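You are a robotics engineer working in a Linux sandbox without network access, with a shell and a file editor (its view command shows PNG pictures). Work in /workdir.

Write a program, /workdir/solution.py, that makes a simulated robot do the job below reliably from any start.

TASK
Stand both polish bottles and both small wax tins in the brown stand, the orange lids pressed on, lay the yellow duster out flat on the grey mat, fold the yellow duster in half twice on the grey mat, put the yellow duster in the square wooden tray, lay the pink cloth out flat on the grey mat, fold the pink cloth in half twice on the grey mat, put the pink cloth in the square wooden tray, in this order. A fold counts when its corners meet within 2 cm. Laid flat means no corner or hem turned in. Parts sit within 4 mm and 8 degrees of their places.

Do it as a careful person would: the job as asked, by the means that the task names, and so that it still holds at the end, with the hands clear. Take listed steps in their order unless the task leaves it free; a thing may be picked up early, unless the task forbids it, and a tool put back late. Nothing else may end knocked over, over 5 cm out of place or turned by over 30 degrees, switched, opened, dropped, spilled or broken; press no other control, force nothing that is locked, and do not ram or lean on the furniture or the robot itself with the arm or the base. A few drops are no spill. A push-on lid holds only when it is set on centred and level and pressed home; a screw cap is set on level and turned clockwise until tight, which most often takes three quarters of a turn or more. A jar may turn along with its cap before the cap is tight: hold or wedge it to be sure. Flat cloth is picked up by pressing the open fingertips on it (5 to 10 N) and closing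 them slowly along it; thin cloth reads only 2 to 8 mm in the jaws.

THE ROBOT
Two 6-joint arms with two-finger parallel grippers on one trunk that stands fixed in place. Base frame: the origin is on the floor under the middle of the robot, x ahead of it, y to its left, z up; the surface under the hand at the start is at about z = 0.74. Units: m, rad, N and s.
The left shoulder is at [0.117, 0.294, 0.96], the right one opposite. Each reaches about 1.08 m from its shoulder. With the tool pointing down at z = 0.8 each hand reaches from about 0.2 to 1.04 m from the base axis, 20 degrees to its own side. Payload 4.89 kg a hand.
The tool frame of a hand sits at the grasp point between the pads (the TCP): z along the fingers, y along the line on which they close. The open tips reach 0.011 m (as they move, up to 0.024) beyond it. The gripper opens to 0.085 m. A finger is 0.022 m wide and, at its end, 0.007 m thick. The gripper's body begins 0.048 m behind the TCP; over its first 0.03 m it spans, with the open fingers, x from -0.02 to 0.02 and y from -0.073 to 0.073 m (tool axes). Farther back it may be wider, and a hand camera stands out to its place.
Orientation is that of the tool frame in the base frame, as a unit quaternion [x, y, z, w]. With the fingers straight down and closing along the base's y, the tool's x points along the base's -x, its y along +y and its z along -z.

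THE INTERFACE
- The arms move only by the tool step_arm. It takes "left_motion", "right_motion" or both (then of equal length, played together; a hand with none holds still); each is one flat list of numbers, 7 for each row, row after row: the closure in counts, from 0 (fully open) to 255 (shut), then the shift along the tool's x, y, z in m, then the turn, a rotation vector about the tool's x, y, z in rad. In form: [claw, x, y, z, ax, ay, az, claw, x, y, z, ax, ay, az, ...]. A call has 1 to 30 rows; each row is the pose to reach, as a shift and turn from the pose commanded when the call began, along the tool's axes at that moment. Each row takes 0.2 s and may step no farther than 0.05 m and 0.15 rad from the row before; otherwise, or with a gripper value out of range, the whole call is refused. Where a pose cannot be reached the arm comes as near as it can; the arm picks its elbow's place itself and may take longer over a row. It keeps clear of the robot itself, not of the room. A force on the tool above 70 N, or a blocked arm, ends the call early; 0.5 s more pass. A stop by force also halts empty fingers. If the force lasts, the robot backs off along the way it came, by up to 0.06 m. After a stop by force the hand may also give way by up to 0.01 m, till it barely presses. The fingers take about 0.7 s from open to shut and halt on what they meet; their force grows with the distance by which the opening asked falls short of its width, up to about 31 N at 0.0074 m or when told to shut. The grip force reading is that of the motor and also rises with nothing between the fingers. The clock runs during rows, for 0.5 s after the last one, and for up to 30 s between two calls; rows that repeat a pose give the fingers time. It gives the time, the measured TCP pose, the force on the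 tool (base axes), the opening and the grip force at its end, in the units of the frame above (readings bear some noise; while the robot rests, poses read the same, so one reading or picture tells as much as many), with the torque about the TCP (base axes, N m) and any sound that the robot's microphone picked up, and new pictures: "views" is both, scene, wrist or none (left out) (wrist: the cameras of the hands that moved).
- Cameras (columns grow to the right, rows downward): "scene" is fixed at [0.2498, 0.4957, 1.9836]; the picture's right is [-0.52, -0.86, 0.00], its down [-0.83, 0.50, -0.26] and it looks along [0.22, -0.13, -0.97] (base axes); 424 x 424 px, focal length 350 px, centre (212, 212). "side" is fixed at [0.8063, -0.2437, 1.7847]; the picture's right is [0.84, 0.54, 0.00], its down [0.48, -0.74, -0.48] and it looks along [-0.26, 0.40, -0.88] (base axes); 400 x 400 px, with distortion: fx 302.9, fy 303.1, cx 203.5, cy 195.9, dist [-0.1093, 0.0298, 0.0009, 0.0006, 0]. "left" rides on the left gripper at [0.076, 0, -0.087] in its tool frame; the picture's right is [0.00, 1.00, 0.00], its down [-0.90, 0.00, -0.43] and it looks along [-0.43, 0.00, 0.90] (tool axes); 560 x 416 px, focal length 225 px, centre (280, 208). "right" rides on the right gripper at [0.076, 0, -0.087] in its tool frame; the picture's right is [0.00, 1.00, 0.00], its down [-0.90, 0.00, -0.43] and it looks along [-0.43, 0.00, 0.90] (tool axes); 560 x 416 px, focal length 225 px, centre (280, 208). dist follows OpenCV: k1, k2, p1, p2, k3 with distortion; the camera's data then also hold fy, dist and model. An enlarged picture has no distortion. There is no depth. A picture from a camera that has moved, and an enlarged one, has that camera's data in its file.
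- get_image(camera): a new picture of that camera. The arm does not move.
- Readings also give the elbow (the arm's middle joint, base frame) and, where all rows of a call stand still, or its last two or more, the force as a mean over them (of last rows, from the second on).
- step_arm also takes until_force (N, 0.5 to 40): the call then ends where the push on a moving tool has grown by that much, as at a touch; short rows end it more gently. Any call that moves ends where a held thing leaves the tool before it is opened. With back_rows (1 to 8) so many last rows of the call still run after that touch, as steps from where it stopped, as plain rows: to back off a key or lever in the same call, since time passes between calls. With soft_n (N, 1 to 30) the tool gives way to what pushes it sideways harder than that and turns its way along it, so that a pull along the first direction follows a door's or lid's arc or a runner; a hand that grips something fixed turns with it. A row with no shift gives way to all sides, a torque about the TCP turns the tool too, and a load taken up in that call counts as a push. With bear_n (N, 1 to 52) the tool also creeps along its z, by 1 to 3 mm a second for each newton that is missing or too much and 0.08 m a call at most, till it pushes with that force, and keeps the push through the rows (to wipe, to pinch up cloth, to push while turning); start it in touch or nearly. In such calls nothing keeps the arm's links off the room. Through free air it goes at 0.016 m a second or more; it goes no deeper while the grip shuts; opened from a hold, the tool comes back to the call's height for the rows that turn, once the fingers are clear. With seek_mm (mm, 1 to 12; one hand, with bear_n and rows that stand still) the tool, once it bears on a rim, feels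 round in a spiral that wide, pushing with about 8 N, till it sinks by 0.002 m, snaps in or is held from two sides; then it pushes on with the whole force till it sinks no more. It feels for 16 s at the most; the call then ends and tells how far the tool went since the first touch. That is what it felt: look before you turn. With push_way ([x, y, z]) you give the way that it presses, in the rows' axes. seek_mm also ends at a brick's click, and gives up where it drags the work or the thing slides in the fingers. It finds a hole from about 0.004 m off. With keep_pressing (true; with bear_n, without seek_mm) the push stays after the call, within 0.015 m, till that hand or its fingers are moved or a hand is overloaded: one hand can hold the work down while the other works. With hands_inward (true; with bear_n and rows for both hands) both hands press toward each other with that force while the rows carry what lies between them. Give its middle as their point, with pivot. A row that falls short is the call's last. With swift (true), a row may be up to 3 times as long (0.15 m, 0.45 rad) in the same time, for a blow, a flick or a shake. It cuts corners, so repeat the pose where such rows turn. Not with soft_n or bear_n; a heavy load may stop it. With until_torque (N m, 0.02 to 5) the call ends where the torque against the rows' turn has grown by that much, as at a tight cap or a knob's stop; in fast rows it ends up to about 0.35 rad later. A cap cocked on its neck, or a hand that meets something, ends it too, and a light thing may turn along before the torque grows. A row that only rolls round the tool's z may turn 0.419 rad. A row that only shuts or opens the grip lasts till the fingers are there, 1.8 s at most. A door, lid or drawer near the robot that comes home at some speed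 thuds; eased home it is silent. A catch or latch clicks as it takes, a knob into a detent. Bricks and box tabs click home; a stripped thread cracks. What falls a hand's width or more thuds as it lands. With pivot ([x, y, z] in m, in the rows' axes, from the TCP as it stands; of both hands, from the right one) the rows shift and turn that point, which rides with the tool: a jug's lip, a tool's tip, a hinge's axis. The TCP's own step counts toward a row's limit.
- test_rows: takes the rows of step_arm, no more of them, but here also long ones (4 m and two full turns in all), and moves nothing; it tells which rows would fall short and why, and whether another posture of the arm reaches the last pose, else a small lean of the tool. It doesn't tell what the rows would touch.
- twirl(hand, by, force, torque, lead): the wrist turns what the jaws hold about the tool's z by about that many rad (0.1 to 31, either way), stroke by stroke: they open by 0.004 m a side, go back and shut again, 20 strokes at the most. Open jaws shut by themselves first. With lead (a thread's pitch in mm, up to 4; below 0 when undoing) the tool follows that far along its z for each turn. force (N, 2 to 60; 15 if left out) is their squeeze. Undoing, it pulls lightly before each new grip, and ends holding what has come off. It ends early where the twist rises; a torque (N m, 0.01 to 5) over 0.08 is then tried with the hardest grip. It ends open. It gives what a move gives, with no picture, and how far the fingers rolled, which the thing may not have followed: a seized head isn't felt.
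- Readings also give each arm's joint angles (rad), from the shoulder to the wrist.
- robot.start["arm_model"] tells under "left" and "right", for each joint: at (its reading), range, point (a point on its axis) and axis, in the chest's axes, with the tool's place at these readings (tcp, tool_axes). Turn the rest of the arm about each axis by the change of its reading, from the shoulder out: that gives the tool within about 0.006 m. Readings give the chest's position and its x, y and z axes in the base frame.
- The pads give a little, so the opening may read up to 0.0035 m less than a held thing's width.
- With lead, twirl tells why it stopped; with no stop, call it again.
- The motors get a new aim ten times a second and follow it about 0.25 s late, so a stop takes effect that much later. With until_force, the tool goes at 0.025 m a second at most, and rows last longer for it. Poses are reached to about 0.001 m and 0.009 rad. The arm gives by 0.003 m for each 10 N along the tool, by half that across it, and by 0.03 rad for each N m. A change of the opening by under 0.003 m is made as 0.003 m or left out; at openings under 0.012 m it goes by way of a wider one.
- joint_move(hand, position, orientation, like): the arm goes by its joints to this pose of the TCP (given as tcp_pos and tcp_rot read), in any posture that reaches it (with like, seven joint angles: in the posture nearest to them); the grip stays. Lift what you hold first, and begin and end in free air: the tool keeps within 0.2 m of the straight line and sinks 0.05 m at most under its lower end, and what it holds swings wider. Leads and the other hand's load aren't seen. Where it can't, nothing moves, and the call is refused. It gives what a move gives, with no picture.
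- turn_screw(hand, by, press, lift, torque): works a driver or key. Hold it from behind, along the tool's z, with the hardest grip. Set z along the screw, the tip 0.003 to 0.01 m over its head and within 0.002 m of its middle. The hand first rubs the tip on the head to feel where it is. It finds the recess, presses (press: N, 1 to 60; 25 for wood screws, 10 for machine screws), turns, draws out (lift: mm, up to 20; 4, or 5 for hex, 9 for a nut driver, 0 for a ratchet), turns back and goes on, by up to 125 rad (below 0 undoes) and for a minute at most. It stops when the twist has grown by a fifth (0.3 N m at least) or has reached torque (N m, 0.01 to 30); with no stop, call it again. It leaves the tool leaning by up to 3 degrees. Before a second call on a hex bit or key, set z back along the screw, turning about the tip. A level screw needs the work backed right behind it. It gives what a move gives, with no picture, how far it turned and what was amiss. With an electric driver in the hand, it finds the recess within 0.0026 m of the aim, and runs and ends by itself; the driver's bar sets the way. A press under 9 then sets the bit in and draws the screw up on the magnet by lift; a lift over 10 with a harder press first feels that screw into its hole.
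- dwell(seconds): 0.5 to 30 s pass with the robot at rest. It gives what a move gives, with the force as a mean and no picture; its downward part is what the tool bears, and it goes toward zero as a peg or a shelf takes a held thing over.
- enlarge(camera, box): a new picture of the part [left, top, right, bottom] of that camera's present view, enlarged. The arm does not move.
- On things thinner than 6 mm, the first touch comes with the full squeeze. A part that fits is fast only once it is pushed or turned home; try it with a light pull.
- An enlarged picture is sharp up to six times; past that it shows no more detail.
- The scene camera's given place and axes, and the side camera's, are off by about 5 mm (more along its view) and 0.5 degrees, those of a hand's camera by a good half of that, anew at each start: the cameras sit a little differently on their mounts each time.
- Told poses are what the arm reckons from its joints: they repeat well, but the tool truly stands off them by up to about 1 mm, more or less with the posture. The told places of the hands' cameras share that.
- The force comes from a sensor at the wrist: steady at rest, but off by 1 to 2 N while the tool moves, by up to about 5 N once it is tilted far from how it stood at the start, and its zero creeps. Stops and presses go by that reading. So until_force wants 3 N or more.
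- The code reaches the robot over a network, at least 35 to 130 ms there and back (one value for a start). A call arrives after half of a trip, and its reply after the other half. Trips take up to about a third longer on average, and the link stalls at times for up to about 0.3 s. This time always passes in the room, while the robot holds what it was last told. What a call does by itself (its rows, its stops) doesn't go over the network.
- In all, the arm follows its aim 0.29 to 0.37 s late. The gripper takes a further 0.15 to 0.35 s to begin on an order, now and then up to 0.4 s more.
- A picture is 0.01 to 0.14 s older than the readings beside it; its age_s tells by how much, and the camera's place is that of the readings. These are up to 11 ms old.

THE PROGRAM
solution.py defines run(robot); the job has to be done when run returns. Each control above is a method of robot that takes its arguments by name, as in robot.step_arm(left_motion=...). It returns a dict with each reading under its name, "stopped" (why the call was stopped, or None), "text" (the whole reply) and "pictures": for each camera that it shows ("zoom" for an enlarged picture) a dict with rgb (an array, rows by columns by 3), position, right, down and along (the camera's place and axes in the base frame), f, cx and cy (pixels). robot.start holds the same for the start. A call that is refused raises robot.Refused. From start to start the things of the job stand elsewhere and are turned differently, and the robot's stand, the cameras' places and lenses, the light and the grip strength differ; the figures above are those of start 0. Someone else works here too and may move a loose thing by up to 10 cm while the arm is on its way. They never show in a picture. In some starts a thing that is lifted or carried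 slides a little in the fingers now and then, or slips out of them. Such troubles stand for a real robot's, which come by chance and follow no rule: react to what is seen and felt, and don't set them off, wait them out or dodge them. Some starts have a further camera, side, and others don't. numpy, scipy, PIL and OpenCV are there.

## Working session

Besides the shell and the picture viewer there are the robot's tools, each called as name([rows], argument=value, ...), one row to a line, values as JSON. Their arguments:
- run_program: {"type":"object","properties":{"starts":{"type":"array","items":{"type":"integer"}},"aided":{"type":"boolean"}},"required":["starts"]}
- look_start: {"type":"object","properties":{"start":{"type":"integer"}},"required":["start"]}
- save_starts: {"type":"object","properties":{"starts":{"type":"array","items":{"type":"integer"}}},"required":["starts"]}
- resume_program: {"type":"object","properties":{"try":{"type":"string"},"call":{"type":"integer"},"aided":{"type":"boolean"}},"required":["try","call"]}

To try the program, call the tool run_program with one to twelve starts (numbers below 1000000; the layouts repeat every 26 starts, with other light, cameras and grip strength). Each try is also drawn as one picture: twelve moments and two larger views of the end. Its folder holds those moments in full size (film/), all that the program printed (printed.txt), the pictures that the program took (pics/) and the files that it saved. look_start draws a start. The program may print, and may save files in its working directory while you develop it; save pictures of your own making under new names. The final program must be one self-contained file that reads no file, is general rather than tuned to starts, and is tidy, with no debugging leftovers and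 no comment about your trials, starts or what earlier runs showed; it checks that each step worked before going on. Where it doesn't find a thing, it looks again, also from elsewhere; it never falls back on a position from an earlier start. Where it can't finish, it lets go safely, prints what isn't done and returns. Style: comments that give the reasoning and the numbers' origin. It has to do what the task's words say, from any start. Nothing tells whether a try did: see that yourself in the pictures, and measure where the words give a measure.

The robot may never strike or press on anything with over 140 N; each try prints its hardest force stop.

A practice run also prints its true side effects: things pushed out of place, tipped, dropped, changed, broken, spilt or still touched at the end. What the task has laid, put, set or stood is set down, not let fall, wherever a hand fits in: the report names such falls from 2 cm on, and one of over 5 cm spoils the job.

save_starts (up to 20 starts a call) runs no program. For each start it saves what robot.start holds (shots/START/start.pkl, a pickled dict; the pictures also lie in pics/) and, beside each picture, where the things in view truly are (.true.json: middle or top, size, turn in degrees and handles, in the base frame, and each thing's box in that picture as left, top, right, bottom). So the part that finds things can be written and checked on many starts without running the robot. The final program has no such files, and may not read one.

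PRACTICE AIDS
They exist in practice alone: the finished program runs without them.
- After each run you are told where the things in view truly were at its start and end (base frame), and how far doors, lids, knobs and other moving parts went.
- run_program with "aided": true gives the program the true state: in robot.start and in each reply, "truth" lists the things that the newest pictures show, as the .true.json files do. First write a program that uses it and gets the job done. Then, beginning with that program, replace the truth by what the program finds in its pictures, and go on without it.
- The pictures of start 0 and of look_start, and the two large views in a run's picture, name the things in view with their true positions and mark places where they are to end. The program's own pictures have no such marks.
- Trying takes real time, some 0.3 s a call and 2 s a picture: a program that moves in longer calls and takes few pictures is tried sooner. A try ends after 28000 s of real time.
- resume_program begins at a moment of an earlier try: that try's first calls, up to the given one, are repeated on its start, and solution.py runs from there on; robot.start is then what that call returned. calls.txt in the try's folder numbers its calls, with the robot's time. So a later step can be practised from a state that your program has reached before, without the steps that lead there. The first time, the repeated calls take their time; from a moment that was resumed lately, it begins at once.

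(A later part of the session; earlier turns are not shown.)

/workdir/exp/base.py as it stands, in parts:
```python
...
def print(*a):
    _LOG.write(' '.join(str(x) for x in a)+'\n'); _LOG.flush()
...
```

run_program(starts=[300,301,302,303,304,305,306,307,308,309,310,311], aided=false)

```text
start 300: the program ran to its end; ended at 1385 s after 710 calls; force stops 0; side effects: none; picture: runs/081_start300/film.png
truly, at the start (base frame, m): small wax tin middle [0.35, -0.069, 0.758], turned -175.0 degrees; polish bottle middle [0.474, -0.152, 0.783], turned 111.0 degrees; small wax tin middle [0.501, -0.049, 0.758], turned 165.0 degrees; polish bottle middle [0.365, -0.146, 0.783], turned -17.0 degrees; orange tin lid middle [0.377, 0.041, 0.747], turned 132.0 degrees; orange tin lid middle [0.492, 0.024, 0.747], turned 4.0 degrees; yellow duster middle [0.413, 0.809, 0.76], its own corners [[0.391, 0.696, 0.758], [0.439, 0.77, 0.741], [0.396, 0.91, 0.762], [0.412, 0.731, 0.762]], 18% lying open; grey mat top [0.605, 0.355, 0.742], turned -90.0 degrees; cloth tray top [0.768, -0.062, 0.747], turned -88.0 degrees; pink cloth middle [0.627, 0.747, 0.76], its own corners [[0.653, 0.851, 0.741], [0.624, 0.763, 0.741], [0.621, 0.711, 0.778], [0.586, 0.83, 0.742]], 27% lying open; brown polish stand middle [0.59, -0.056, 0.755], turned -90.0 degrees; square wooden tray middle [0.768, -0.062, 0.757], turned -88.0 degrees
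truly, at the end (base frame, m): small wax tin middle [0.591, 0.035, 0.772], turned -175.0 degrees; polish bottle middle [0.591, -0.156, 0.797], turned 97.0 degrees; small wax tin middle [0.591, -0.034, 0.772], turned -137.0 degrees; polish bottle middle [0.59, -0.099, 0.797], turned -19.0 degrees; orange tin lid middle [0.591, 0.035, 0.786], turned 122.0 degrees; orange tin lid middle [0.591, -0.034, 0.786], turned -36.0 degrees; yellow duster middle [0.766, -0.087, 0.75], its own corners [[0.691, -0.028, 0.763], [0.688, -0.02, 0.75], [0.686, -0.024, 0.748], [0.696, -0.03, 0.76]], 26% lying open; grey mat top [0.605, 0.355, 0.742], turned -90.0 degrees; cloth tray top [0.768, -0.062, 0.747], turned -88.0 degrees; pink cloth middle [0.768, -0.048, 0.758], its own corners [[0.696, 0.025, 0.763], [0.695, 0.015, 0.748], [0.693, 0.02, 0.748], [0.724, 0.002, 0.754]], 25% lying open; brown polish stand middle [0.59, -0.056, 0.755], turned -90.0 degrees; square wooden tray middle [0.768, -0.062, 0.757], turned -88.0 degrees; orange t-shirt middle [0.555, -0.394, 0.752], its own corners (two of the hem, then the upper outer ends) [[0.361, -0.391, 0.745], [0.357, -0.404, 0.765], [0.509, -0.476, 0.759], [0.504, -0.314, 0.759]], the middle of its top edge [0.665, -0.408, 0.759], 37% lying open
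The corners of the pink cloth may be over 2 cm apart.

start 301: the program ran to its end; ended at 1862 s after 914 calls; force stops 0; side effects: none; picture: runs/081_start301/film.png
truly, at the start (base frame, m): small wax tin middle [0.627, -0.333, 0.758], turned -140.0 degrees; polish bottle middle [0.612, -0.536, 0.783], turned 10.0 degrees; small wax tin middle [0.748, -0.374, 0.758], turned 172.0 degrees; polish bottle middle [0.72, -0.529, 0.783], turned -81.0 degrees; orange tin lid middle [0.639, -0.414, 0.747], turned 3.0 degrees; orange tin lid middle [0.754, -0.296, 0.747], turned -106.0 degrees; yellow duster middle [0.732, 0.398, 0.757], its own corners [[0.69, 0.287, 0.746], [0.755, 0.362, 0.741], [0.715, 0.448, 0.783], [0.719, 0.296, 0.749]], 21% lying open; grey mat top [0.855, 0.005, 0.742], turned -90.0 degrees; cloth tray top [1.032, -0.417, 0.747], turned -94.0 degrees; pink cloth middle [0.978, 0.391, 0.762], its own corners [[0.926, 0.473, 0.745], [0.94, 0.432, 0.742], [1.027, 0.249, 0.763], [0.902, 0.423, 0.746]], 27% lying open; brown polish stand middle [0.84, -0.406, 0.755], turned -90.0 degrees
truly, at the end (base frame, m): small wax tin middle [0.841, -0.315, 0.772], turned -142.0 degrees; polish bottle middle [0.839, -0.448, 0.797], turned 22.0 degrees; small wax tin middle [0.841, -0.385, 0.772], turned -169.0 degrees; polish bottle middle [0.841, -0.506, 0.797], turned -74.0 degrees; orange tin lid middle [0.841, -0.315, 0.787], turned 3.0 degrees; orange tin lid middle [0.842, -0.385, 0.787], turned -43.0 degrees; yellow duster middle [0.996, -0.438, 0.751], its own corners [[0.926, -0.392, 0.774], [0.92, -0.367, 0.748], [0.921, -0.365, 0.762], [0.933, -0.381, 0.751]], 26% lying open; grey mat top [0.855, 0.005,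 0.742], turned -90.0 degrees; cloth tray top [1.032, -0.417, 0.747], turned -94.0 degrees; pink cloth middle [1.022, -0.411, 0.758], its own corners [[0.969, -0.338, 0.76], [0.96, -0.337, 0.751], [0.965, -0.315, 0.753], [0.97, -0.333, 0.753]], 27% lying open; brown polish stand middle [0.84, -0.406, 0.755], turned -90.0 degrees
Not done: the pink cloth is not in the tray

start 302: the program ran to its end; ended at 1189 s after 606 calls; force stops 0; side effects: none; picture: runs/081_start302/film.png
truly, at the start (base frame, m): small wax tin middle [0.465, 0.072, 0.758], turned -7.0 degrees; polish bottle middle [0.32, -0.052, 0.783], turned -21.0 degrees; small wax tin middle [0.442, 0.153, 0.758], turned -106.0 degrees; polish bottle middle [0.292, 0.168, 0.783], turned 30.0 degrees; orange tin lid middle [0.359, 0.11, 0.747], turned 178.0 degrees; orange tin lid middle [0.35, 0.032, 0.747], turned 5.0 degrees; yellow duster middle [0.442, 0.894, 0.759], its own corners [[0.413, 0.779, 0.745], [0.468, 0.863, 0.741], [0.551, 0.999, 0.743], [0.409, 0.819, 0.769]], 24% lying open; grey mat top [0.555, 0.455, 0.742], turned -90.0 degrees; cloth tray top [0.727, 0.042, 0.747], turned -97.0 degrees; pink cloth middle [0.682, 0.872, 0.764], its own corners [[0.665, 0.98, 0.741], [0.681, 0.884, 0.741], [0.653, 0.828, 0.779], [0.639, 0.919, 0.741]], 24% lying open; brown polish stand middle [0.54, 0.044, 0.755], turned -90.0 degrees; square wooden tray middle [0.727, 0.042, 0.757], turned -97.0 degrees
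truly, at the end (base frame, m): small wax tin middle [0.541, 0.066, 0.772], turned 90.0 degrees; polish bottle middle [0.54, -0.056, 0.797], turned -21.0 degrees; small wax tin middle [0.541, 0.136, 0.772], turned -129.0 degrees; polish bottle middle [0.541, 0.002, 0.797], turned 30.0 degrees; orange tin lid middle [0.541, 0.066, 0.786], turned -180.0 degrees; orange tin lid middle [0.541, 0.136, 0.786], turned 7.0 degrees; yellow duster middle [0.73, 0.008, 0.751], its own corners [[0.668, 0.084, 0.752], [0.68, 0.094, 0.748], [0.679, 0.104, 0.748], [0.671, 0.089, 0.751]], 27% lying open; grey mat top [0.555, 0.455, 0.742], turned -90.0 degrees; cloth tray top [0.727, 0.042, 0.747], turned -97.0 degrees; pink cloth middle [0.724, 0.044, 0.757], its own corners [[0.808, 0.11, 0.748], [0.782, 0.099, 0.753], [0.795, 0.111, 0.748], [0.805, 0.107, 0.761]], 26% lying open; brown polish stand middle [0.54, 0.044, 0.755], turned -90.0 degrees; square wooden tray middle [0.727, 0.042, 0.757], turned -97.0 degrees; orange t-shirt middle [0.505, -0.294, 0.752], its own corners (two of the hem, then the upper outer ends) [[0.311, -0.291, 0.745], [0.307, -0.304, 0.765], [0.459, -0.376, 0.759], [0.454, -0.214, 0.759]], the middle of its top edge [0.615, -0.308, 0.759], 37% lying open

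start 303: the program ran to its end; ended at 1645 s after 835 calls; force stops 0; side effects: none; picture: runs/081_start303/film.png
truly, at the start (base frame, m): small wax tin middle [0.336, -0.024, 0.758], turned 67.0 degrees; polish bottle middle [0.46, -0.114, 0.783], turned -152.0 degrees; small wax tin middle [0.417, 0.031, 0.758], turned -79.0 degrees; polish bottle middle [0.336, 0.137, 0.783], turned -97.0 degrees; orange tin lid middle [0.327, -0.12, 0.747], turned 15.0 degrees; orange tin lid middle [0.407, 0.104, 0.747], turned -86.0 degrees; yellow duster middle [0.436, 0.855, 0.761], its own corners [[0.438, 0.748, 0.745], [0.457, 0.821, 0.741], [0.453, 0.963, 0.771], [0.411, 0.777, 0.745]], 19% lying open; grey mat top [0.555, 0.405, 0.742], turned -90.0 degrees; cloth tray top [0.745, -0.001, 0.747], turned -92.0 degrees; pink cloth middle [0.648, 0.851, 0.758], its own corners [[0.642, 0.959, 0.741], [0.657, 0.873, 0.741], [0.602, 0.804, 0.768], [0.582, 0.927, 0.743]], 28% lying open; brown polish stand middle [0.54, -0.006, 0.755], turned -90.0 degrees; square wooden tray middle [0.745, -0.001, 0.757], turned -92.0 degrees
truly, at the end (base frame, m): small wax tin middle [0.541, 0.086, 0.772], turned 66.0 degrees; polish bottle middle [0.54, -0.105, 0.797], turned -153.0 degrees; small wax tin middle [0.541, 0.018, 0.772], turned -78.0 degrees; polish bottle middle [0.541, -0.046, 0.797], turned -99.0 degrees; orange tin lid middle [0.541, 0.086, 0.786], turned 12.0 degrees; orange tin lid middle [0.541, 0.018, 0.786], turned -86.0 degrees; yellow duster middle [0.743, -0.026, 0.751], its own corners [[0.81, 0.057, 0.749], [0.79, 0.034, 0.759], [0.821, 0.033, 0.754], [0.811, 0.051, 0.748]], 26% lying open; grey mat top [0.555, 0.405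, 0.742], turned -90.0 degrees; cloth tray top [0.745, -0.001, 0.747], turned -92.0 degrees; pink cloth middle [0.742, 0.003, 0.759], its own corners [[0.67, 0.059, 0.752], [0.677, 0.09, 0.748], [0.662, 0.062, 0.759], [0.674, 0.061, 0.748]], 27% lying open; brown polish stand middle [0.541, -0.005, 0.755], turned -90.0 degrees; square wooden tray middle [0.745, -0.001, 0.757], turned -92.0 degrees; orange t-shirt middle [0.505, -0.344, 0.752], its own corners (two of the hem, then the upper outer ends) [[0.311, -0.341, 0.745], [0.307, -0.354, 0.765], [0.459, -0.426, 0.759], [0.454, -0.264, 0.759]], the middle of its top edge [0.615, -0.358, 0.759], 37% lying open
The corners of the yellow duster may be over 2 cm apart.
The corners of the pink cloth may be over 2 cm apart.

start 304: the program ran to its end; ended at 1400 s after 699 calls; force stops 0; side effects: none; picture: runs/081_start304/film.png
truly, at the start (base frame, m): small wax tin middle [0.496, -0.166, 0.758], turned 7.0 degrees; polish bottle middle [0.589, -0.111, 0.783], turned -119.0 degrees; small wax tin middle [0.612, 0.012, 0.758], turned -80.0 degrees; polish bottle middle [0.545, 0.015, 0.783], turned 46.0 degrees; orange tin lid middle [0.59, 0.089, 0.748], turned 171.0 degrees; orange tin lid middle [0.466, -0.049, 0.747], turned 78.0 degrees; yellow duster middle [0.564, 0.774, 0.762], its own corners [[0.572, 0.664, 0.749], [0.599, 0.751, 0.741], [0.548, 0.862, 0.777], [0.548, 0.691, 0.759]], 18% lying open; grey mat top [0.705, 0.355, 0.742], turned -90.0 degrees; cloth tray top [0.886, -0.06, 0.747], turned -94.0 degrees; pink cloth middle [0.769, 0.785, 0.757], its own corners [[0.784, 0.863, 0.741], [0.773, 0.782, 0.741], [0.705, 0.761, 0.777], [0.73, 0.875, 0.744]], 28%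 lying open; brown polish stand middle [0.69, -0.056, 0.755], turned -90.0 degrees
truly, at the end (base frame, m): small wax tin middle [0.691, 0.036, 0.772], turned 8.0 degrees; polish bottle middle [0.69, -0.156, 0.797], turned -121.0 degrees; small wax tin middle [0.691, -0.033, 0.772], turned -6.0 degrees; polish bottle middle [0.69, -0.098, 0.797], turned 100.0 degrees; orange tin lid middle [0.692, -0.033, 0.787], turned 170.0 degrees; orange tin lid middle [0.692, 0.036, 0.787], turned 77.0 degrees; yellow duster middle [0.883, -0.097, 0.753], its own corners [[0.811, -0.033, 0.763], [0.845, -0.042, 0.751], [0.829, -0.042, 0.764], [0.816, -0.017, 0.748]], 25% lying open; grey mat top [0.705, 0.355, 0.742], turned -90.0 degrees; cloth tray top [0.886, -0.06, 0.747], turned -94.0 degrees; pink cloth middle [0.884, -0.056, 0.763], its own corners [[0.817, 0.006, 0.748], [0.817, 0.007, 0.751], [0.809, 0.003, 0.75], [0.837, 0.021, 0.76]], 25% lying open; brown polish stand middle [0.69, -0.056, 0.755], turned -90.0 degrees; square wooden tray middle [0.886, -0.06, 0.757], turned -94.0 degrees; orange t-shirt middle [0.655, -0.394, 0.752], its own corners (two of the hem, then the upper outer ends) [[0.461, -0.391, 0.745], [0.457, -0.404, 0.765], [0.609, -0.476, 0.759], [0.604, -0.314, 0.759]], the middle of its top edge [0.765, -0.408, 0.759], 37% lying open
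The corners of the pink cloth may be over 2 cm apart.

start 305: the program ran to its end; ended at 1391 s after 726 calls; force stops 0; side effects: none; picture: runs/081_start305/film.png
truly, at the start (base frame, m): small wax tin middle [0.307, -0.107, 0.758], turned 38.0 degrees; polish bottle middle [0.353, -0.181, 0.783], turned 8.0 degrees; small wax tin middle [0.303, -0.025, 0.758], turned -10.0 degrees; polish bottle middle [0.387, -0.011, 0.783], turned -155.0 degrees; orange tin lid middle [0.255, 0.054, 0.747], turned -82.0 degrees; orange tin lid middle [0.355, 0.065, 0.747], turned -6.0 degrees; yellow duster middle [0.377, 0.779, 0.766], its own corners [[0.436, 0.68, 0.741], [0.425, 0.749, 0.741], [0.299, 0.865, 0.741], [0.407, 0.735, 0.772]], 17% lying open; grey mat top [0.505, 0.355, 0.742], turned -90.0 degrees; cloth tray top [0.687, -0.065, 0.747], turned -93.0 degrees; pink cloth middle [0.626, 0.805, 0.758], its own corners [[0.598, 0.891, 0.741], [0.598, 0.831, 0.741], [0.648, 0.649, 0.763], [0.551, 0.865, 0.742]], 30% lying open; brown polish stand middle [0.49, -0.056, 0.755], turned -90.0 degrees; square wooden tray middle [0.687, -0.065, 0.757], turned -93.0 degrees
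truly, at the end (base frame, m): small wax tin middle [0.491, 0.036, 0.772], turned 38.0 degrees; polish bottle middle [0.49, -0.157, 0.797], turned 11.0 degrees; small wax tin middle [0.492, -0.034, 0.772], turned -8.0 degrees; polish bottle middle [0.491, -0.097, 0.797], turned -153.0 degrees; orange tin lid middle [0.491, 0.036, 0.786], turned -84.0 degrees; orange tin lid middle [0.492, -0.034, 0.786], turned -9.0 degrees; yellow duster middle [0.691, -0.094, 0.751], its own corners [[0.628, -0.012, 0.748], [0.635, -0.014, 0.75], [0.627, -0.034, 0.755], [0.624, -0.018, 0.748]], 25% lying open; grey mat top [0.505, 0.355, 0.742], turned -90.0 degrees; cloth tray top [0.687, -0.065, 0.747], turned -93.0 degrees; pink cloth middle [0.689, -0.058, 0.759], its own corners [[0.634, 0.023, 0.751], [0.619, 0.022, 0.75], [0.62, 0.026, 0.748], [0.636, 0.004, 0.767]], 27% lying open; brown polish stand middle [0.49, -0.056, 0.755], turned -90.0 degrees; square wooden tray middle [0.687, -0.065, 0.757], turned -93.0 degrees; orange t-shirt middle [0.455, -0.394, 0.752], its own corners (two of the hem, then the upper outer ends) [[0.261, -0.391, 0.745], [0.257, -0.404, 0.765], [0.409, -0.476, 0.759], [0.404, -0.314, 0.759]], the middle of its top edge [0.565, -0.408, 0.759], 37% lying open
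The corners of the pink cloth may be over 2 cm apart.

start 306: the program ran to its end; ended at 1583 s after 829 calls; force stops 1, the hardest at 70 N; side effects: none; picture: runs/081_start306/film.png
truly, at the start (base frame, m): small wax tin middle [0.386, 0.063, 0.758], turned -71.0 degrees; polish bottle middle [0.421, -0.08, 0.783], turned 17.0 degrees; small wax tin middle [0.506, -0.063, 0.758], turned -96.0 degrees; polish bottle middle [0.348, -0.052, 0.783], turned -174.0 degrees; orange tin lid middle [0.408, 0.138, 0.747], turned 179.0 degrees; orange tin lid middle [0.509, 0.135, 0.747], turned -94.0 degrees; yellow duster middle [0.5, 0.921, 0.763], its own corners [[0.518, 0.807, 0.752], [0.538, 0.901, 0.741], [0.486, 1.033, 0.78], [0.503, 0.841, 0.765]], 19% lying open; grey mat top [0.605, 0.455, 0.742], turned -90.0 degrees; cloth tray top [0.79, 0.024, 0.747], turned -94.0 degrees; pink cloth middle [0.733, 0.833, 0.761], its own corners [[0.77, 0.926, 0.741], [0.73, 0.868, 0.745], [0.715, 0.799, 0.783], [0.711, 0.903, 0.752]], 24% lying open; brown polish stand middle [0.59, 0.044, 0.755], turned -90.0 degrees; square wooden tray middle [0.79, 0.024, 0.757], turned -94.0 degrees
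truly, at the end (base frame, m): small wax tin middle [0.591, 0.136, 0.772], turned -70.0 degrees; polish bottle middle [0.59, -0.055, 0.797], turned -13.0 degrees; small wax tin middle [0.59, 0.067, 0.772], turned -43.0 degrees; polish bottle middle [0.59, 0.003, 0.797], turned -177.0 degrees; orange tin lid middle [0.591, 0.136, 0.786], turned 177.0 degrees; orange tin lid middle [0.59, 0.067, 0.786], turned -28.0 degrees; yellow duster middle [0.789, -0.006, 0.751], its own corners [[0.727, 0.045, 0.778], [0.729, 0.059, 0.76], [0.731, 0.055, 0.777], [0.729, 0.047, 0.778]], 26% lying open; grey mat top [0.605, 0.455, 0.742], turned -90.0 degrees; cloth tray top [0.79, 0.024, 0.747], turned -94.0 degrees; pink cloth middle [0.789, 0.03, 0.762], its own corners [[0.728, 0.11, 0.748], [0.758, 0.081, 0.759], [0.711, 0.081, 0.748], [0.748, 0.093, 0.767]], 26% lying open; brown polish stand middle [0.59, 0.044, 0.755], turned -90.0 degrees; square wooden tray middle [0.79, 0.024, 0.757], turned -94.0 degrees; orange t-shirt middle [0.555, -0.294, 0.752], its own corners (two of the hem, then the upper outer ends) [[0.361, -0.291, 0.745], [0.357, -0.304, 0.765], [0.509, -0.376, 0.759], [0.504, -0.214, 0.759]], the middle of its top edge [0.665, -0.308, 0.759], 37% lying open
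The corners of the yellow duster may be over 2 cm apart.
The corners of the pink cloth may be over 2 cm apart.

start 307: the program ran to its end; ended at 1682 s after 824 calls; force stops 0; side effects: none; picture: runs/081_start307/film.png
truly, at the start (base frame, m): small wax tin middle [0.286, 0.104, 0.758], turned 4.0 degrees; polish bottle middle [0.315, 0.027, 0.783], turned -38.0 degrees; small wax tin middle [0.447, -0.052, 0.758], turned -83.0 degrees; polish bottle middle [0.296, -0.061, 0.783], turned 93.0 degrees; orange tin lid middle [0.408, 0.035, 0.747], turned 171.0 degrees; orange tin lid middle [0.362, -0.12, 0.747], turned 161.0 degrees; yellow duster middle [0.411, 0.841, 0.76], its own corners [[0.445, 0.73, 0.746], [0.451, 0.824, 0.741], [0.364, 0.935, 0.786], [0.426, 0.755, 0.754]], 18% lying open; grey mat top [0.555, 0.405, 0.742], turned -90.0 degrees; cloth tray top [0.722, -0.017, 0.747], turned -90.0 degrees; pink cloth middle [0.622, 0.814, 0.761], its own corners [[0.63, 0.913, 0.741], [0.626, 0.822, 0.741], [0.583, 0.778, 0.783], [0.585, 0.889, 0.741]], 24% lying open; brown polish stand middle [0.54, -0.006, 0.755], turned -90.0 degrees; square wooden tray middle [0.722, -0.017, 0.757], turned -90.0 degrees
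truly, at the end (base frame, m): small wax tin middle [0.541, 0.086, 0.772], turned 8.0 degrees; polish bottle middle [0.54, -0.047, 0.797], turned -39.0 degrees; small wax tin middle [0.541, 0.017, 0.772], turned -34.0 degrees; polish bottle middle [0.54, -0.106, 0.797], turned 93.0 degrees; orange tin lid middle [0.541, 0.017, 0.786], turned 170.0 degrees; orange tin lid middle [0.541, 0.086, 0.786], turned 162.0 degrees; yellow duster middle [0.722, -0.051, 0.751], its own corners [[0.651, 0.02, 0.758], [0.645, 0.011, 0.748], [0.639, 0.012, 0.753], [0.651, 0.022, 0.75]], 25% lying open; grey mat top [0.555, 0.405, 0.742], turned -90.0 degrees; cloth tray top [0.722, -0.017, 0.747], turned -90.0 degrees; pink cloth middle [0.511, 0.355, 0.745], its own corners [[0.381, 0.212, 0.743], [0.356, 0.482, 0.75], [0.667, 0.501, 0.743], [0.663, 0.212, 0.743]], 95% lying open; brown polish stand middle [0.54, -0.006, 0.755], turned -90.0 degrees; square wooden tray middle [0.722, -0.017, 0.757], turned -90.0 degrees; orange t-shirt middle [0.505, -0.344, 0.752], its own corners (two of the hem, then the upper outer ends) [[0.311, -0.341, 0.745], [0.307, -0.354, 0.765], [0.459, -0.426, 0.759], [0.454, -0.264, 0.759]], the middle of its top edge [0.615, -0.358, 0.759], 37% lying open
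Not done: the pink cloth is not laid flat

start 308: the program ran to its end; ended at 1611 s after 824 calls; force stops 0; side effects: none; picture: runs/081_start308/film.png
truly, at the start (base frame, m): small wax tin middle [0.549, -0.046, 0.758], turned -96.0 degrees; polish bottle middle [0.463, -0.022, 0.783], turned -21.0 degrees; small wax tin middle [0.55, 0.115, 0.758], turned -72.0 degrees; polish bottle middle [0.555, 0.024, 0.783], turned 70.0 degrees; orange tin lid middle [0.418, 0.174, 0.747], turned 130.0 degrees; orange tin lid middle [0.46, 0.072, 0.747], turned 43.0 degrees; yellow duster middle [0.529, 0.923, 0.762], its own corners [[0.479, 0.818, 0.742], [0.55, 0.887, 0.741], [0.522, 1.02, 0.749], [0.538, 0.876, 0.756]], 16% lying open; grey mat top [0.655, 0.455, 0.742], turned -90.0 degrees; cloth tray top [0.831, 0.046, 0.747], turned -96.0 degrees; pink cloth middle [0.776, 0.85, 0.761], its own corners [[0.798, 0.932, 0.741], [0.776, 0.861, 0.741], [0.705, 0.823, 0.781], [0.727, 0.914, 0.745]], 26% lying open; brown polish stand middle [0.64, 0.044, 0.755], turned -90.0 degrees
truly, at the end (base frame, m): small wax tin middle [0.641, 0.135, 0.772], turned -42.0 degrees; polish bottle middle [0.641, 0.002, 0.797], turned -18.0 degrees; small wax tin middle [0.641, 0.067, 0.772], turned -18.0 degrees; polish bottle middle [0.641, -0.057, 0.797], turned 72.0 degrees; orange tin lid middle [0.641, 0.135, 0.786], turned 132.0 degrees; orange tin lid middle [0.641, 0.067, 0.786], turned 43.0 degrees; yellow duster middle [0.82, 0.016, 0.752], its own corners [[0.897, 0.075, 0.773], [0.889, 0.081, 0.748], [0.89, 0.101, 0.748], [0.897, 0.07, 0.749]], 27% lying open; grey mat top [0.655, 0.455, 0.742], turned -90.0 degrees; cloth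 tray top [0.831, 0.046, 0.747], turned -96.0 degrees; pink cloth middle [0.541, 0.409, 0.745], its own corners [[0.698, 0.552, 0.748], [0.688, 0.262, 0.743], [0.425, 0.275, 0.765], [0.425, 0.528, 0.775]], 89% lying open; brown polish stand middle [0.64, 0.044, 0.755], turned -90.0 degrees; square wooden tray middle [0.831, 0.046, 0.757], turned -96.0 degrees; orange t-shirt middle [0.605, -0.294, 0.752], its own corners (two of the hem, then the upper outer ends) [[0.411, -0.291, 0.745], [0.407, -0.304, 0.765], [0.559, -0.376, 0.759], [0.554, -0.214, 0.759]], the middle of its top edge [0.715, -0.308, 0.759], 37% lying open
The corners of the yellow duster may be over 2 cm apart.
Not done: the pink cloth is not laid flat

start 309: the program ran to its end; ended at 1082 s after 545 calls; force stops 0; side effects: none; picture: runs/081_start309/film.png
truly, at the start (base frame, m): small wax tin middle [0.543, -0.519, 0.758], turned -15.0 degrees; polish bottle middle [0.432, -0.474, 0.783], turned -84.0 degrees; small wax tin middle [0.519, -0.347, 0.758], turned 102.0 degrees; polish bottle middle [0.611, -0.454, 0.783], turned 12.0 degrees; orange tin lid middle [0.436, -0.389, 0.747], turned -170.0 degrees; orange tin lid middle [0.481, -0.258, 0.747], turned -164.0 degrees; yellow duster middle [0.558, 0.522, 0.758], its own corners [[0.612, 0.409, 0.748], [0.603, 0.505, 0.741], [0.487, 0.594, 0.763], [0.57, 0.444, 0.753]], 18% lying open; grey mat top [0.705, 0.055, 0.742], turned -90.0 degrees; cloth tray top [0.9, -0.344, 0.747], turned -91.0 degrees; pink cloth middle [0.799, 0.434, 0.761], its own corners [[0.854, 0.52, 0.741], [0.811, 0.45, 0.741], [0.776, 0.403, 0.782], [0.764, 0.533, 0.742]], 28% lying open; brown polish stand middle [0.69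, -0.356, 0.755], turned -90.0 degrees
truly, at the end (base frame, m): small wax tin middle [0.692, -0.266, 0.772], turned 49.0 degrees; polish bottle middle [0.69, -0.399, 0.797], turned -68.0 degrees; small wax tin middle [0.692, -0.334, 0.772], turned 102.0 degrees; polish bottle middle [0.69, -0.457, 0.797], turned 16.0 degrees; orange tin lid middle [0.692, -0.266, 0.786], turned -167.0 degrees; orange tin lid middle [0.692, -0.334, 0.786], turned -164.0 degrees; yellow duster middle [0.896, -0.374, 0.751], its own corners [[0.958, -0.281, 0.748], [0.969, -0.31, 0.75], [0.969, -0.299, 0.748], [0.964, -0.311, 0.753]], 27% lying open; grey mat top [0.705, 0.055, 0.742], turned -90.0 degrees; cloth tray top [0.9, -0.344, 0.747], turned -91.0 degrees; pink cloth middle [0.901, -0.342, 0.757], its own corners [[0.985, -0.282, 0.752], [0.97, -0.273, 0.748], [0.974, -0.272, 0.749], [0.984, -0.285, 0.748]], 26% lying open; brown polish stand middle [0.691, -0.356, 0.755], turned -90.0 degrees; square wooden tray middle [0.9, -0.344, 0.757], turned -91.0 degrees; orange t-shirt middle [0.655, -0.694, 0.752], its own corners (two of the hem, then the upper outer ends) [[0.461, -0.691, 0.745], [0.457, -0.704, 0.765], [0.609, -0.776, 0.759], [0.604, -0.614, 0.759]], the middle of its top edge [0.765, -0.708, 0.759], 37% lying open
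The corners of the yellow duster may be over 2 cm apart.

start 310: the program ran to its end; ended at 1124 s after 567 calls; force stops 0; side effects: none; picture: runs/081_start310/film.png
truly, at the start (base frame, m): small wax tin middle [0.348, 0.085, 0.758], turned 158.0 degrees; polish bottle middle [0.402, -0.048, 0.783], turned 177.0 degrees; small wax tin middle [0.436, 0.036, 0.758], turned -64.0 degrees; polish bottle middle [0.414, 0.156, 0.783], turned 95.0 degrees; orange tin lid middle [0.299, 0.162, 0.747], turned 172.0 degrees; orange tin lid middle [0.314, -0.066, 0.747], turned 169.0 degrees; yellow duster middle [0.351, 0.909, 0.765], its own corners [[0.378, 0.797, 0.747], [0.392, 0.888, 0.741], [0.316, 0.994, 0.759], [0.331, 0.837, 0.778]], 17% lying open; grey mat top [0.555, 0.455, 0.742], turned -90.0 degrees; cloth tray top [0.742, 0.053, 0.747], turned -87.0 degrees; pink cloth middle [0.662, 0.854, 0.76], its own corners [[0.705, 0.941, 0.741], [0.667, 0.864, 0.741], [0.592, 0.817, 0.769], [0.627, 0.903, 0.741]], 29% lying open; brown polish stand middle [0.54, 0.044, 0.755], turned -90.0 degrees; square wooden tray middle [0.742, 0.053, 0.757], turned -87.0 degrees
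truly, at the end (base frame, m): small wax tin middle [0.541, 0.136, 0.772], turned 155.0 degrees; polish bottle middle [0.541, -0.055, 0.797], turned 177.0 degrees; small wax tin middle [0.542, 0.067, 0.772], turned -17.0 degrees; polish bottle middle [0.541, 0.002, 0.797], turned 92.0 degrees; orange tin lid middle [0.542, 0.067, 0.786], turned 171.0 degrees; orange tin lid middle [0.541, 0.136, 0.786], turned 172.0 degrees; yellow duster middle [0.737, 0.035, 0.752], its own corners [[0.801, 0.114, 0.748], [0.775, 0.097, 0.752], [0.795, 0.125, 0.749], [0.798, 0.123, 0.748]], 26% lying open; grey mat top [0.555, 0.455, 0.742], turned -90.0 degrees; cloth tray top [0.742, 0.053, 0.747], turned -87.0 degrees; pink cloth middle [0.74, 0.065, 0.761], its own corners [[0.823, 0.135, 0.75], [0.804, 0.145, 0.757], [0.817, 0.121, 0.762], [0.787, 0.142, 0.749]], 26% lying open; brown polish stand middle [0.541, 0.045, 0.755], turned -90.0 degrees; square wooden tray middle [0.742, 0.053, 0.757], turned -87.0 degrees; orange t-shirt middle [0.505, -0.294, 0.752], its own corners (two of the hem, then the upper outer ends) [[0.311, -0.291, 0.745], [0.307, -0.304, 0.765], [0.459, -0.376, 0.759], [0.454, -0.214, 0.759]], the middle of its top edge [0.615, -0.308, 0.759], 37% lying open
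The corners of the yellow duster may be over 2 cm apart.
The corners of the pink cloth may be over 2 cm apart.

start 311: the program ran to its end; ended at 1644 s after 835 calls; force stops 0; side effects: none; picture: runs/081_start311/film.png
truly, at the start (base frame, m): small wax tin middle [0.407, -0.03, 0.758], turned 117.0 degrees; polish bottle middle [0.274, 0.14, 0.783], turned -175.0 degrees; small wax tin middle [0.46, 0.05, 0.758], turned -85.0 degrees; polish bottle middle [0.328, 0.042, 0.783], turned -156.0 degrees; orange tin lid middle [0.375, 0.14, 0.747], turned 134.0 degrees; orange tin lid middle [0.419, 0.218, 0.747], turned -179.0 degrees; yellow duster middle [0.43, 0.943, 0.76], its own corners [[0.436, 0.82, 0.746], [0.467, 0.914, 0.741], [0.379, 1.034, 0.767], [0.447, 0.871, 0.761]], 18% lying open; grey mat top [0.555, 0.505, 0.742], turned -90.0 degrees; cloth tray top [0.743, 0.077, 0.747], turned -88.0 degrees; pink cloth middle [0.628, 0.926, 0.762], its own corners [[0.648, 1.025, 0.741], [0.622, 0.954, 0.741], [0.56, 0.892, 0.771], [0.623, 1.007, 0.743]], 25% lying open; brown polish stand middle [0.54, 0.094, 0.755], turned -90.0 degrees; square wooden tray middle [0.743, 0.077, 0.757], turned -88.0 degrees; orange t-shirt middle [0.505, -0.244, 0.752], its own corners (two of the hem, then the upper outer ends) [[0.311, -0.241, 0.745], [0.307, -0.254, 0.765], [0.459, -0.326, 0.759], [0.454, -0.164, 0.759]], the middle of its top edge [0.615, -0.258, 0.759], 37% lying open
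truly, at the end (base frame, m): small wax tin middle [0.541, 0.186, 0.772], turned 116.0 degrees; polish bottle middle [0.541, 0.052, 0.797], turned -175.0 degrees; small wax tin middle [0.542, 0.116, 0.772], turned -10.0 degrees; polish bottle middle [0.541, -0.005, 0.797], turned -157.0 degrees; orange tin lid middle [0.541, 0.186, 0.786], turned 137.0 degrees; orange tin lid middle [0.542, 0.116, 0.786], turned -180.0 degrees; yellow duster middle [0.742, 0.054, 0.753], its own corners [[0.777, 0.12, 0.761], [0.798, 0.126, 0.748], [0.799, 0.142, 0.754], [0.799, 0.126, 0.751]], 27% lying open; grey mat top [0.555, 0.505, 0.742], turned -90.0 degrees; cloth tray top [0.743, 0.077, 0.747], turned -88.0 degrees; pink cloth middle [0.567, 0.424, 0.744], its own corners [[0.492, 0.569, 0.743], [0.494, 0.283, 0.746], [0.493, 0.275, 0.749], [0.496, 0.571, 0.752]], 51% lying open; brown polish stand middle [0.54, 0.094, 0.755], turned -90.0 degrees; square wooden tray middle [0.743, 0.077, 0.757], turned -88.0 degrees; orange t-shirt middle [0.505, -0.244, 0.752], its own corners (two of the hem, then the upper outer ends) [[0.311, -0.241, 0.745], [0.307, -0.254, 0.765], [0.459, -0.326, 0.759], [0.454, -0.164, 0.759]], the middle of its top edge [0.615, -0.258, 0.759], 37% lying open
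The corners of the yellow duster may be over 2 cm apart.
Not done: the pink cloth is not folded
```

```bash
cd /workdir; cp solution.py old/run081.py; cp old/final_26000.py solution.py; python3 -m py_compile solution.py; grep -n "^PATIENCE" solution.py
```

```text
2440:PATIENCE = 26000    # s of real time, of the 28000 that the job may take
```

```bash
cd /workdir; python3 - <<'E'
import numpy as np
D={300:([[.691,-.028,.763],[.688,-.02,.75],[.686,-.024,.748],[.696,-.03,.76]],[[.696,.025,.763],[.695,.015,.748],[.693,.02,.748],[.724,.002,.754]]),
301:([[.926,-.392,.774],[.92,-.367,.748],[.921,-.365,.762],[.933,-.381,.751]],[[.969,-.338,.76],[.96,-.337,.751],[.965,-.315,.753],[.97,-.333,.753]]),
302:([[.668,.084,.752],[.68,.094,.748],[.679,.104,.748],[.671,.089,.751]],[[.808,.11,.748],[.782,.099,.753],[.795,.111,.748],[.805,.107,.761]]),
303:([[.81,.057,.749],[.79,.034,.759],[.821,.033,.754],[.811,.051,.748]],[[.67,.059,.752],[.677,.09,.748],[.662,.062,.759],[.674,.061,.748]]),
304:([[.811,-.033,.763],[.845,-.042,.751],[.829,-.042,.764],[.816,-.017,.748]],[[.817,.006,.748],[.817,.007,.751],[.809,.003,.75],[.837,.021,.76]]),
305:([[.628,-.012,.748],[.635,-.014,.75],[.627,-.034,.755],[.624,-.018,.748]],[[.634,.023,.751],[.619,.022,.75],[.62,.026,.748],[.636,.004,.767]]),
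306:([[.727,.045,.778],[.729,.059,.76],[.731,.055,.777],[.729,.047,.778]],[[.728,.11,.748],[.758,.081,.759],[.711,.081,.748],[.748,.093,.767]]),
307:([[.651,.02,.758],[.645,.011,.748],[.639,.012,.753],[.651,.022,.75]],None),
308:([[.897,.075,.773],[.889,.081,.748],[.89,.101,.748],[.897,.07,.749]],None),
309:([[.958,-.281,.748],[.969,-.31,.75],[.969,-.299,.748],[.964,-.311,.753]],[[.985,-.282,.752],[.97,-.273,.748],[.974,-.272,.749],[.984,-.285,.748]]),
310:([[.801,.114,.748],[.775,.097,.752],[.795,.125,.749],[.798,.123,.748]],[[.823,.135,.75],[.804,.145,.757],[.817,.121,.762],[.787,.142,.749]]),
311:([[.777,.12,.761],[.798,.126,.748],[.799,.142,.754],[.799,.126,.751]],None)}
for s,cs in D.items():
    print(s,[None if c is None else round(1000*np.linalg.norm(np.array(c)[:,None,:2]-np.array(c)[:,:2],axis=2).max()) for c in cs])
E
grep -n -i "force\|stop" runs/081_start306/calls.txt | head -5; ls runs/081_start306; grep -il "left the tool" runs/081_*/* 2>/dev/null | head; diff solution.py old/run081.py
```

```text
300 [13, 36]
301 [27, 23]
302 [23, 28]
303 [31, 32]
304 [38, 33]
305 [22, 27]
306 [14, 47]
307 [16, None]
308 [32, None]
309 [31, 18]
310 [35, 37]
311 [31, None]
calls.txt
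film
film.png
pics
printed.txt
solution.py
runs/081_start300/solution.py
runs/081_start301/solution.py
runs/081_start302/solution.py
runs/081_start303/solution.py
runs/081_start304/solution.py
runs/081_start305/solution.py
runs/081_start306/solution.py
runs/081_start307/solution.py
runs/081_start308/solution.py
runs/081_start309/solution.py
2440c2440
< PATIENCE = 26000    # s of real time, of the 28000 that the job may take
---
> PATIENCE = 3950     # s of real time, of the 28000 that the job may take
```

View /workdir/runs/081_start306/film.png

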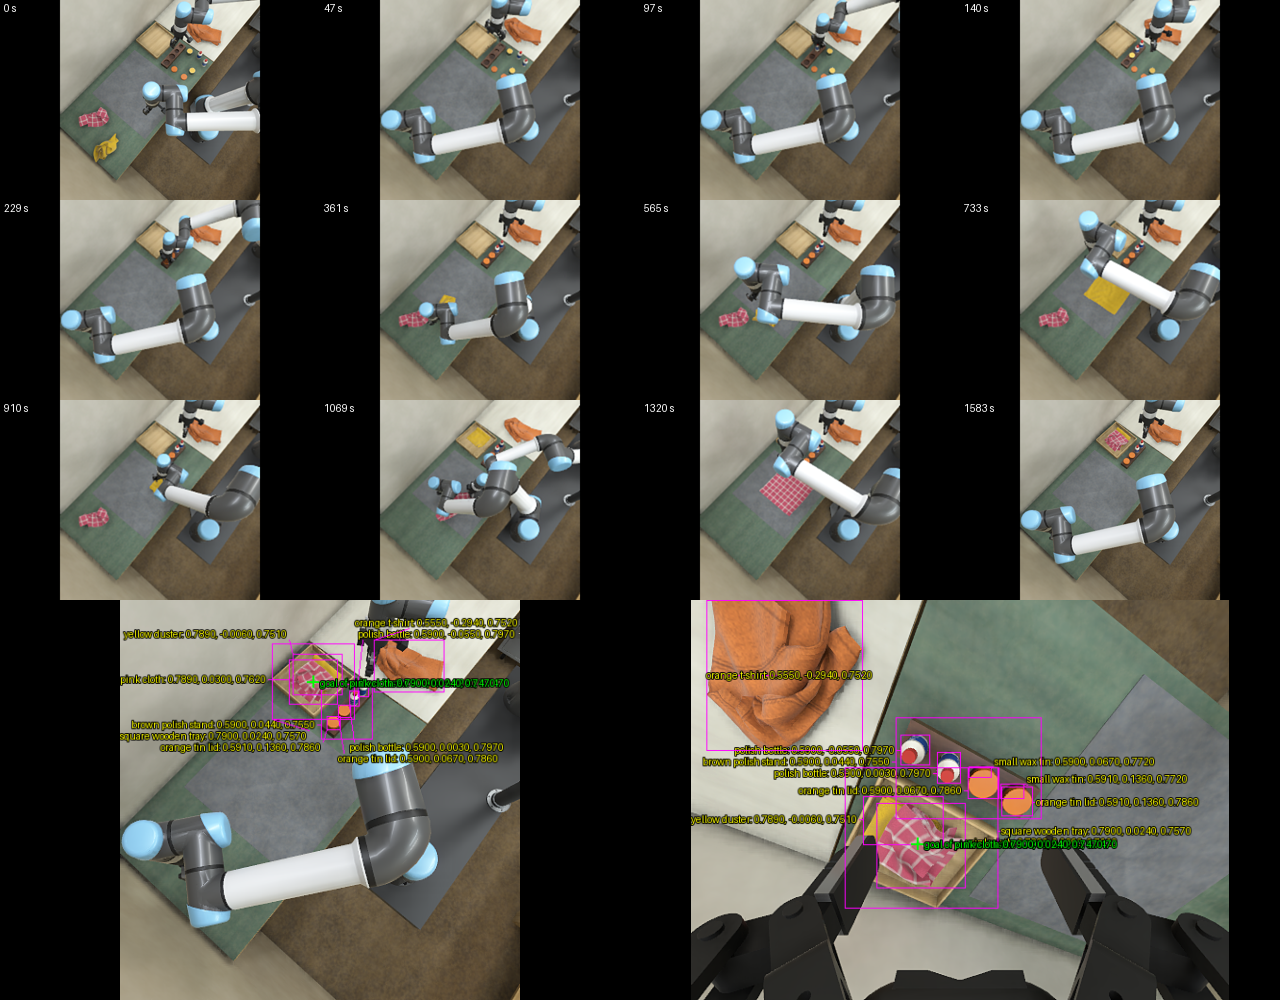

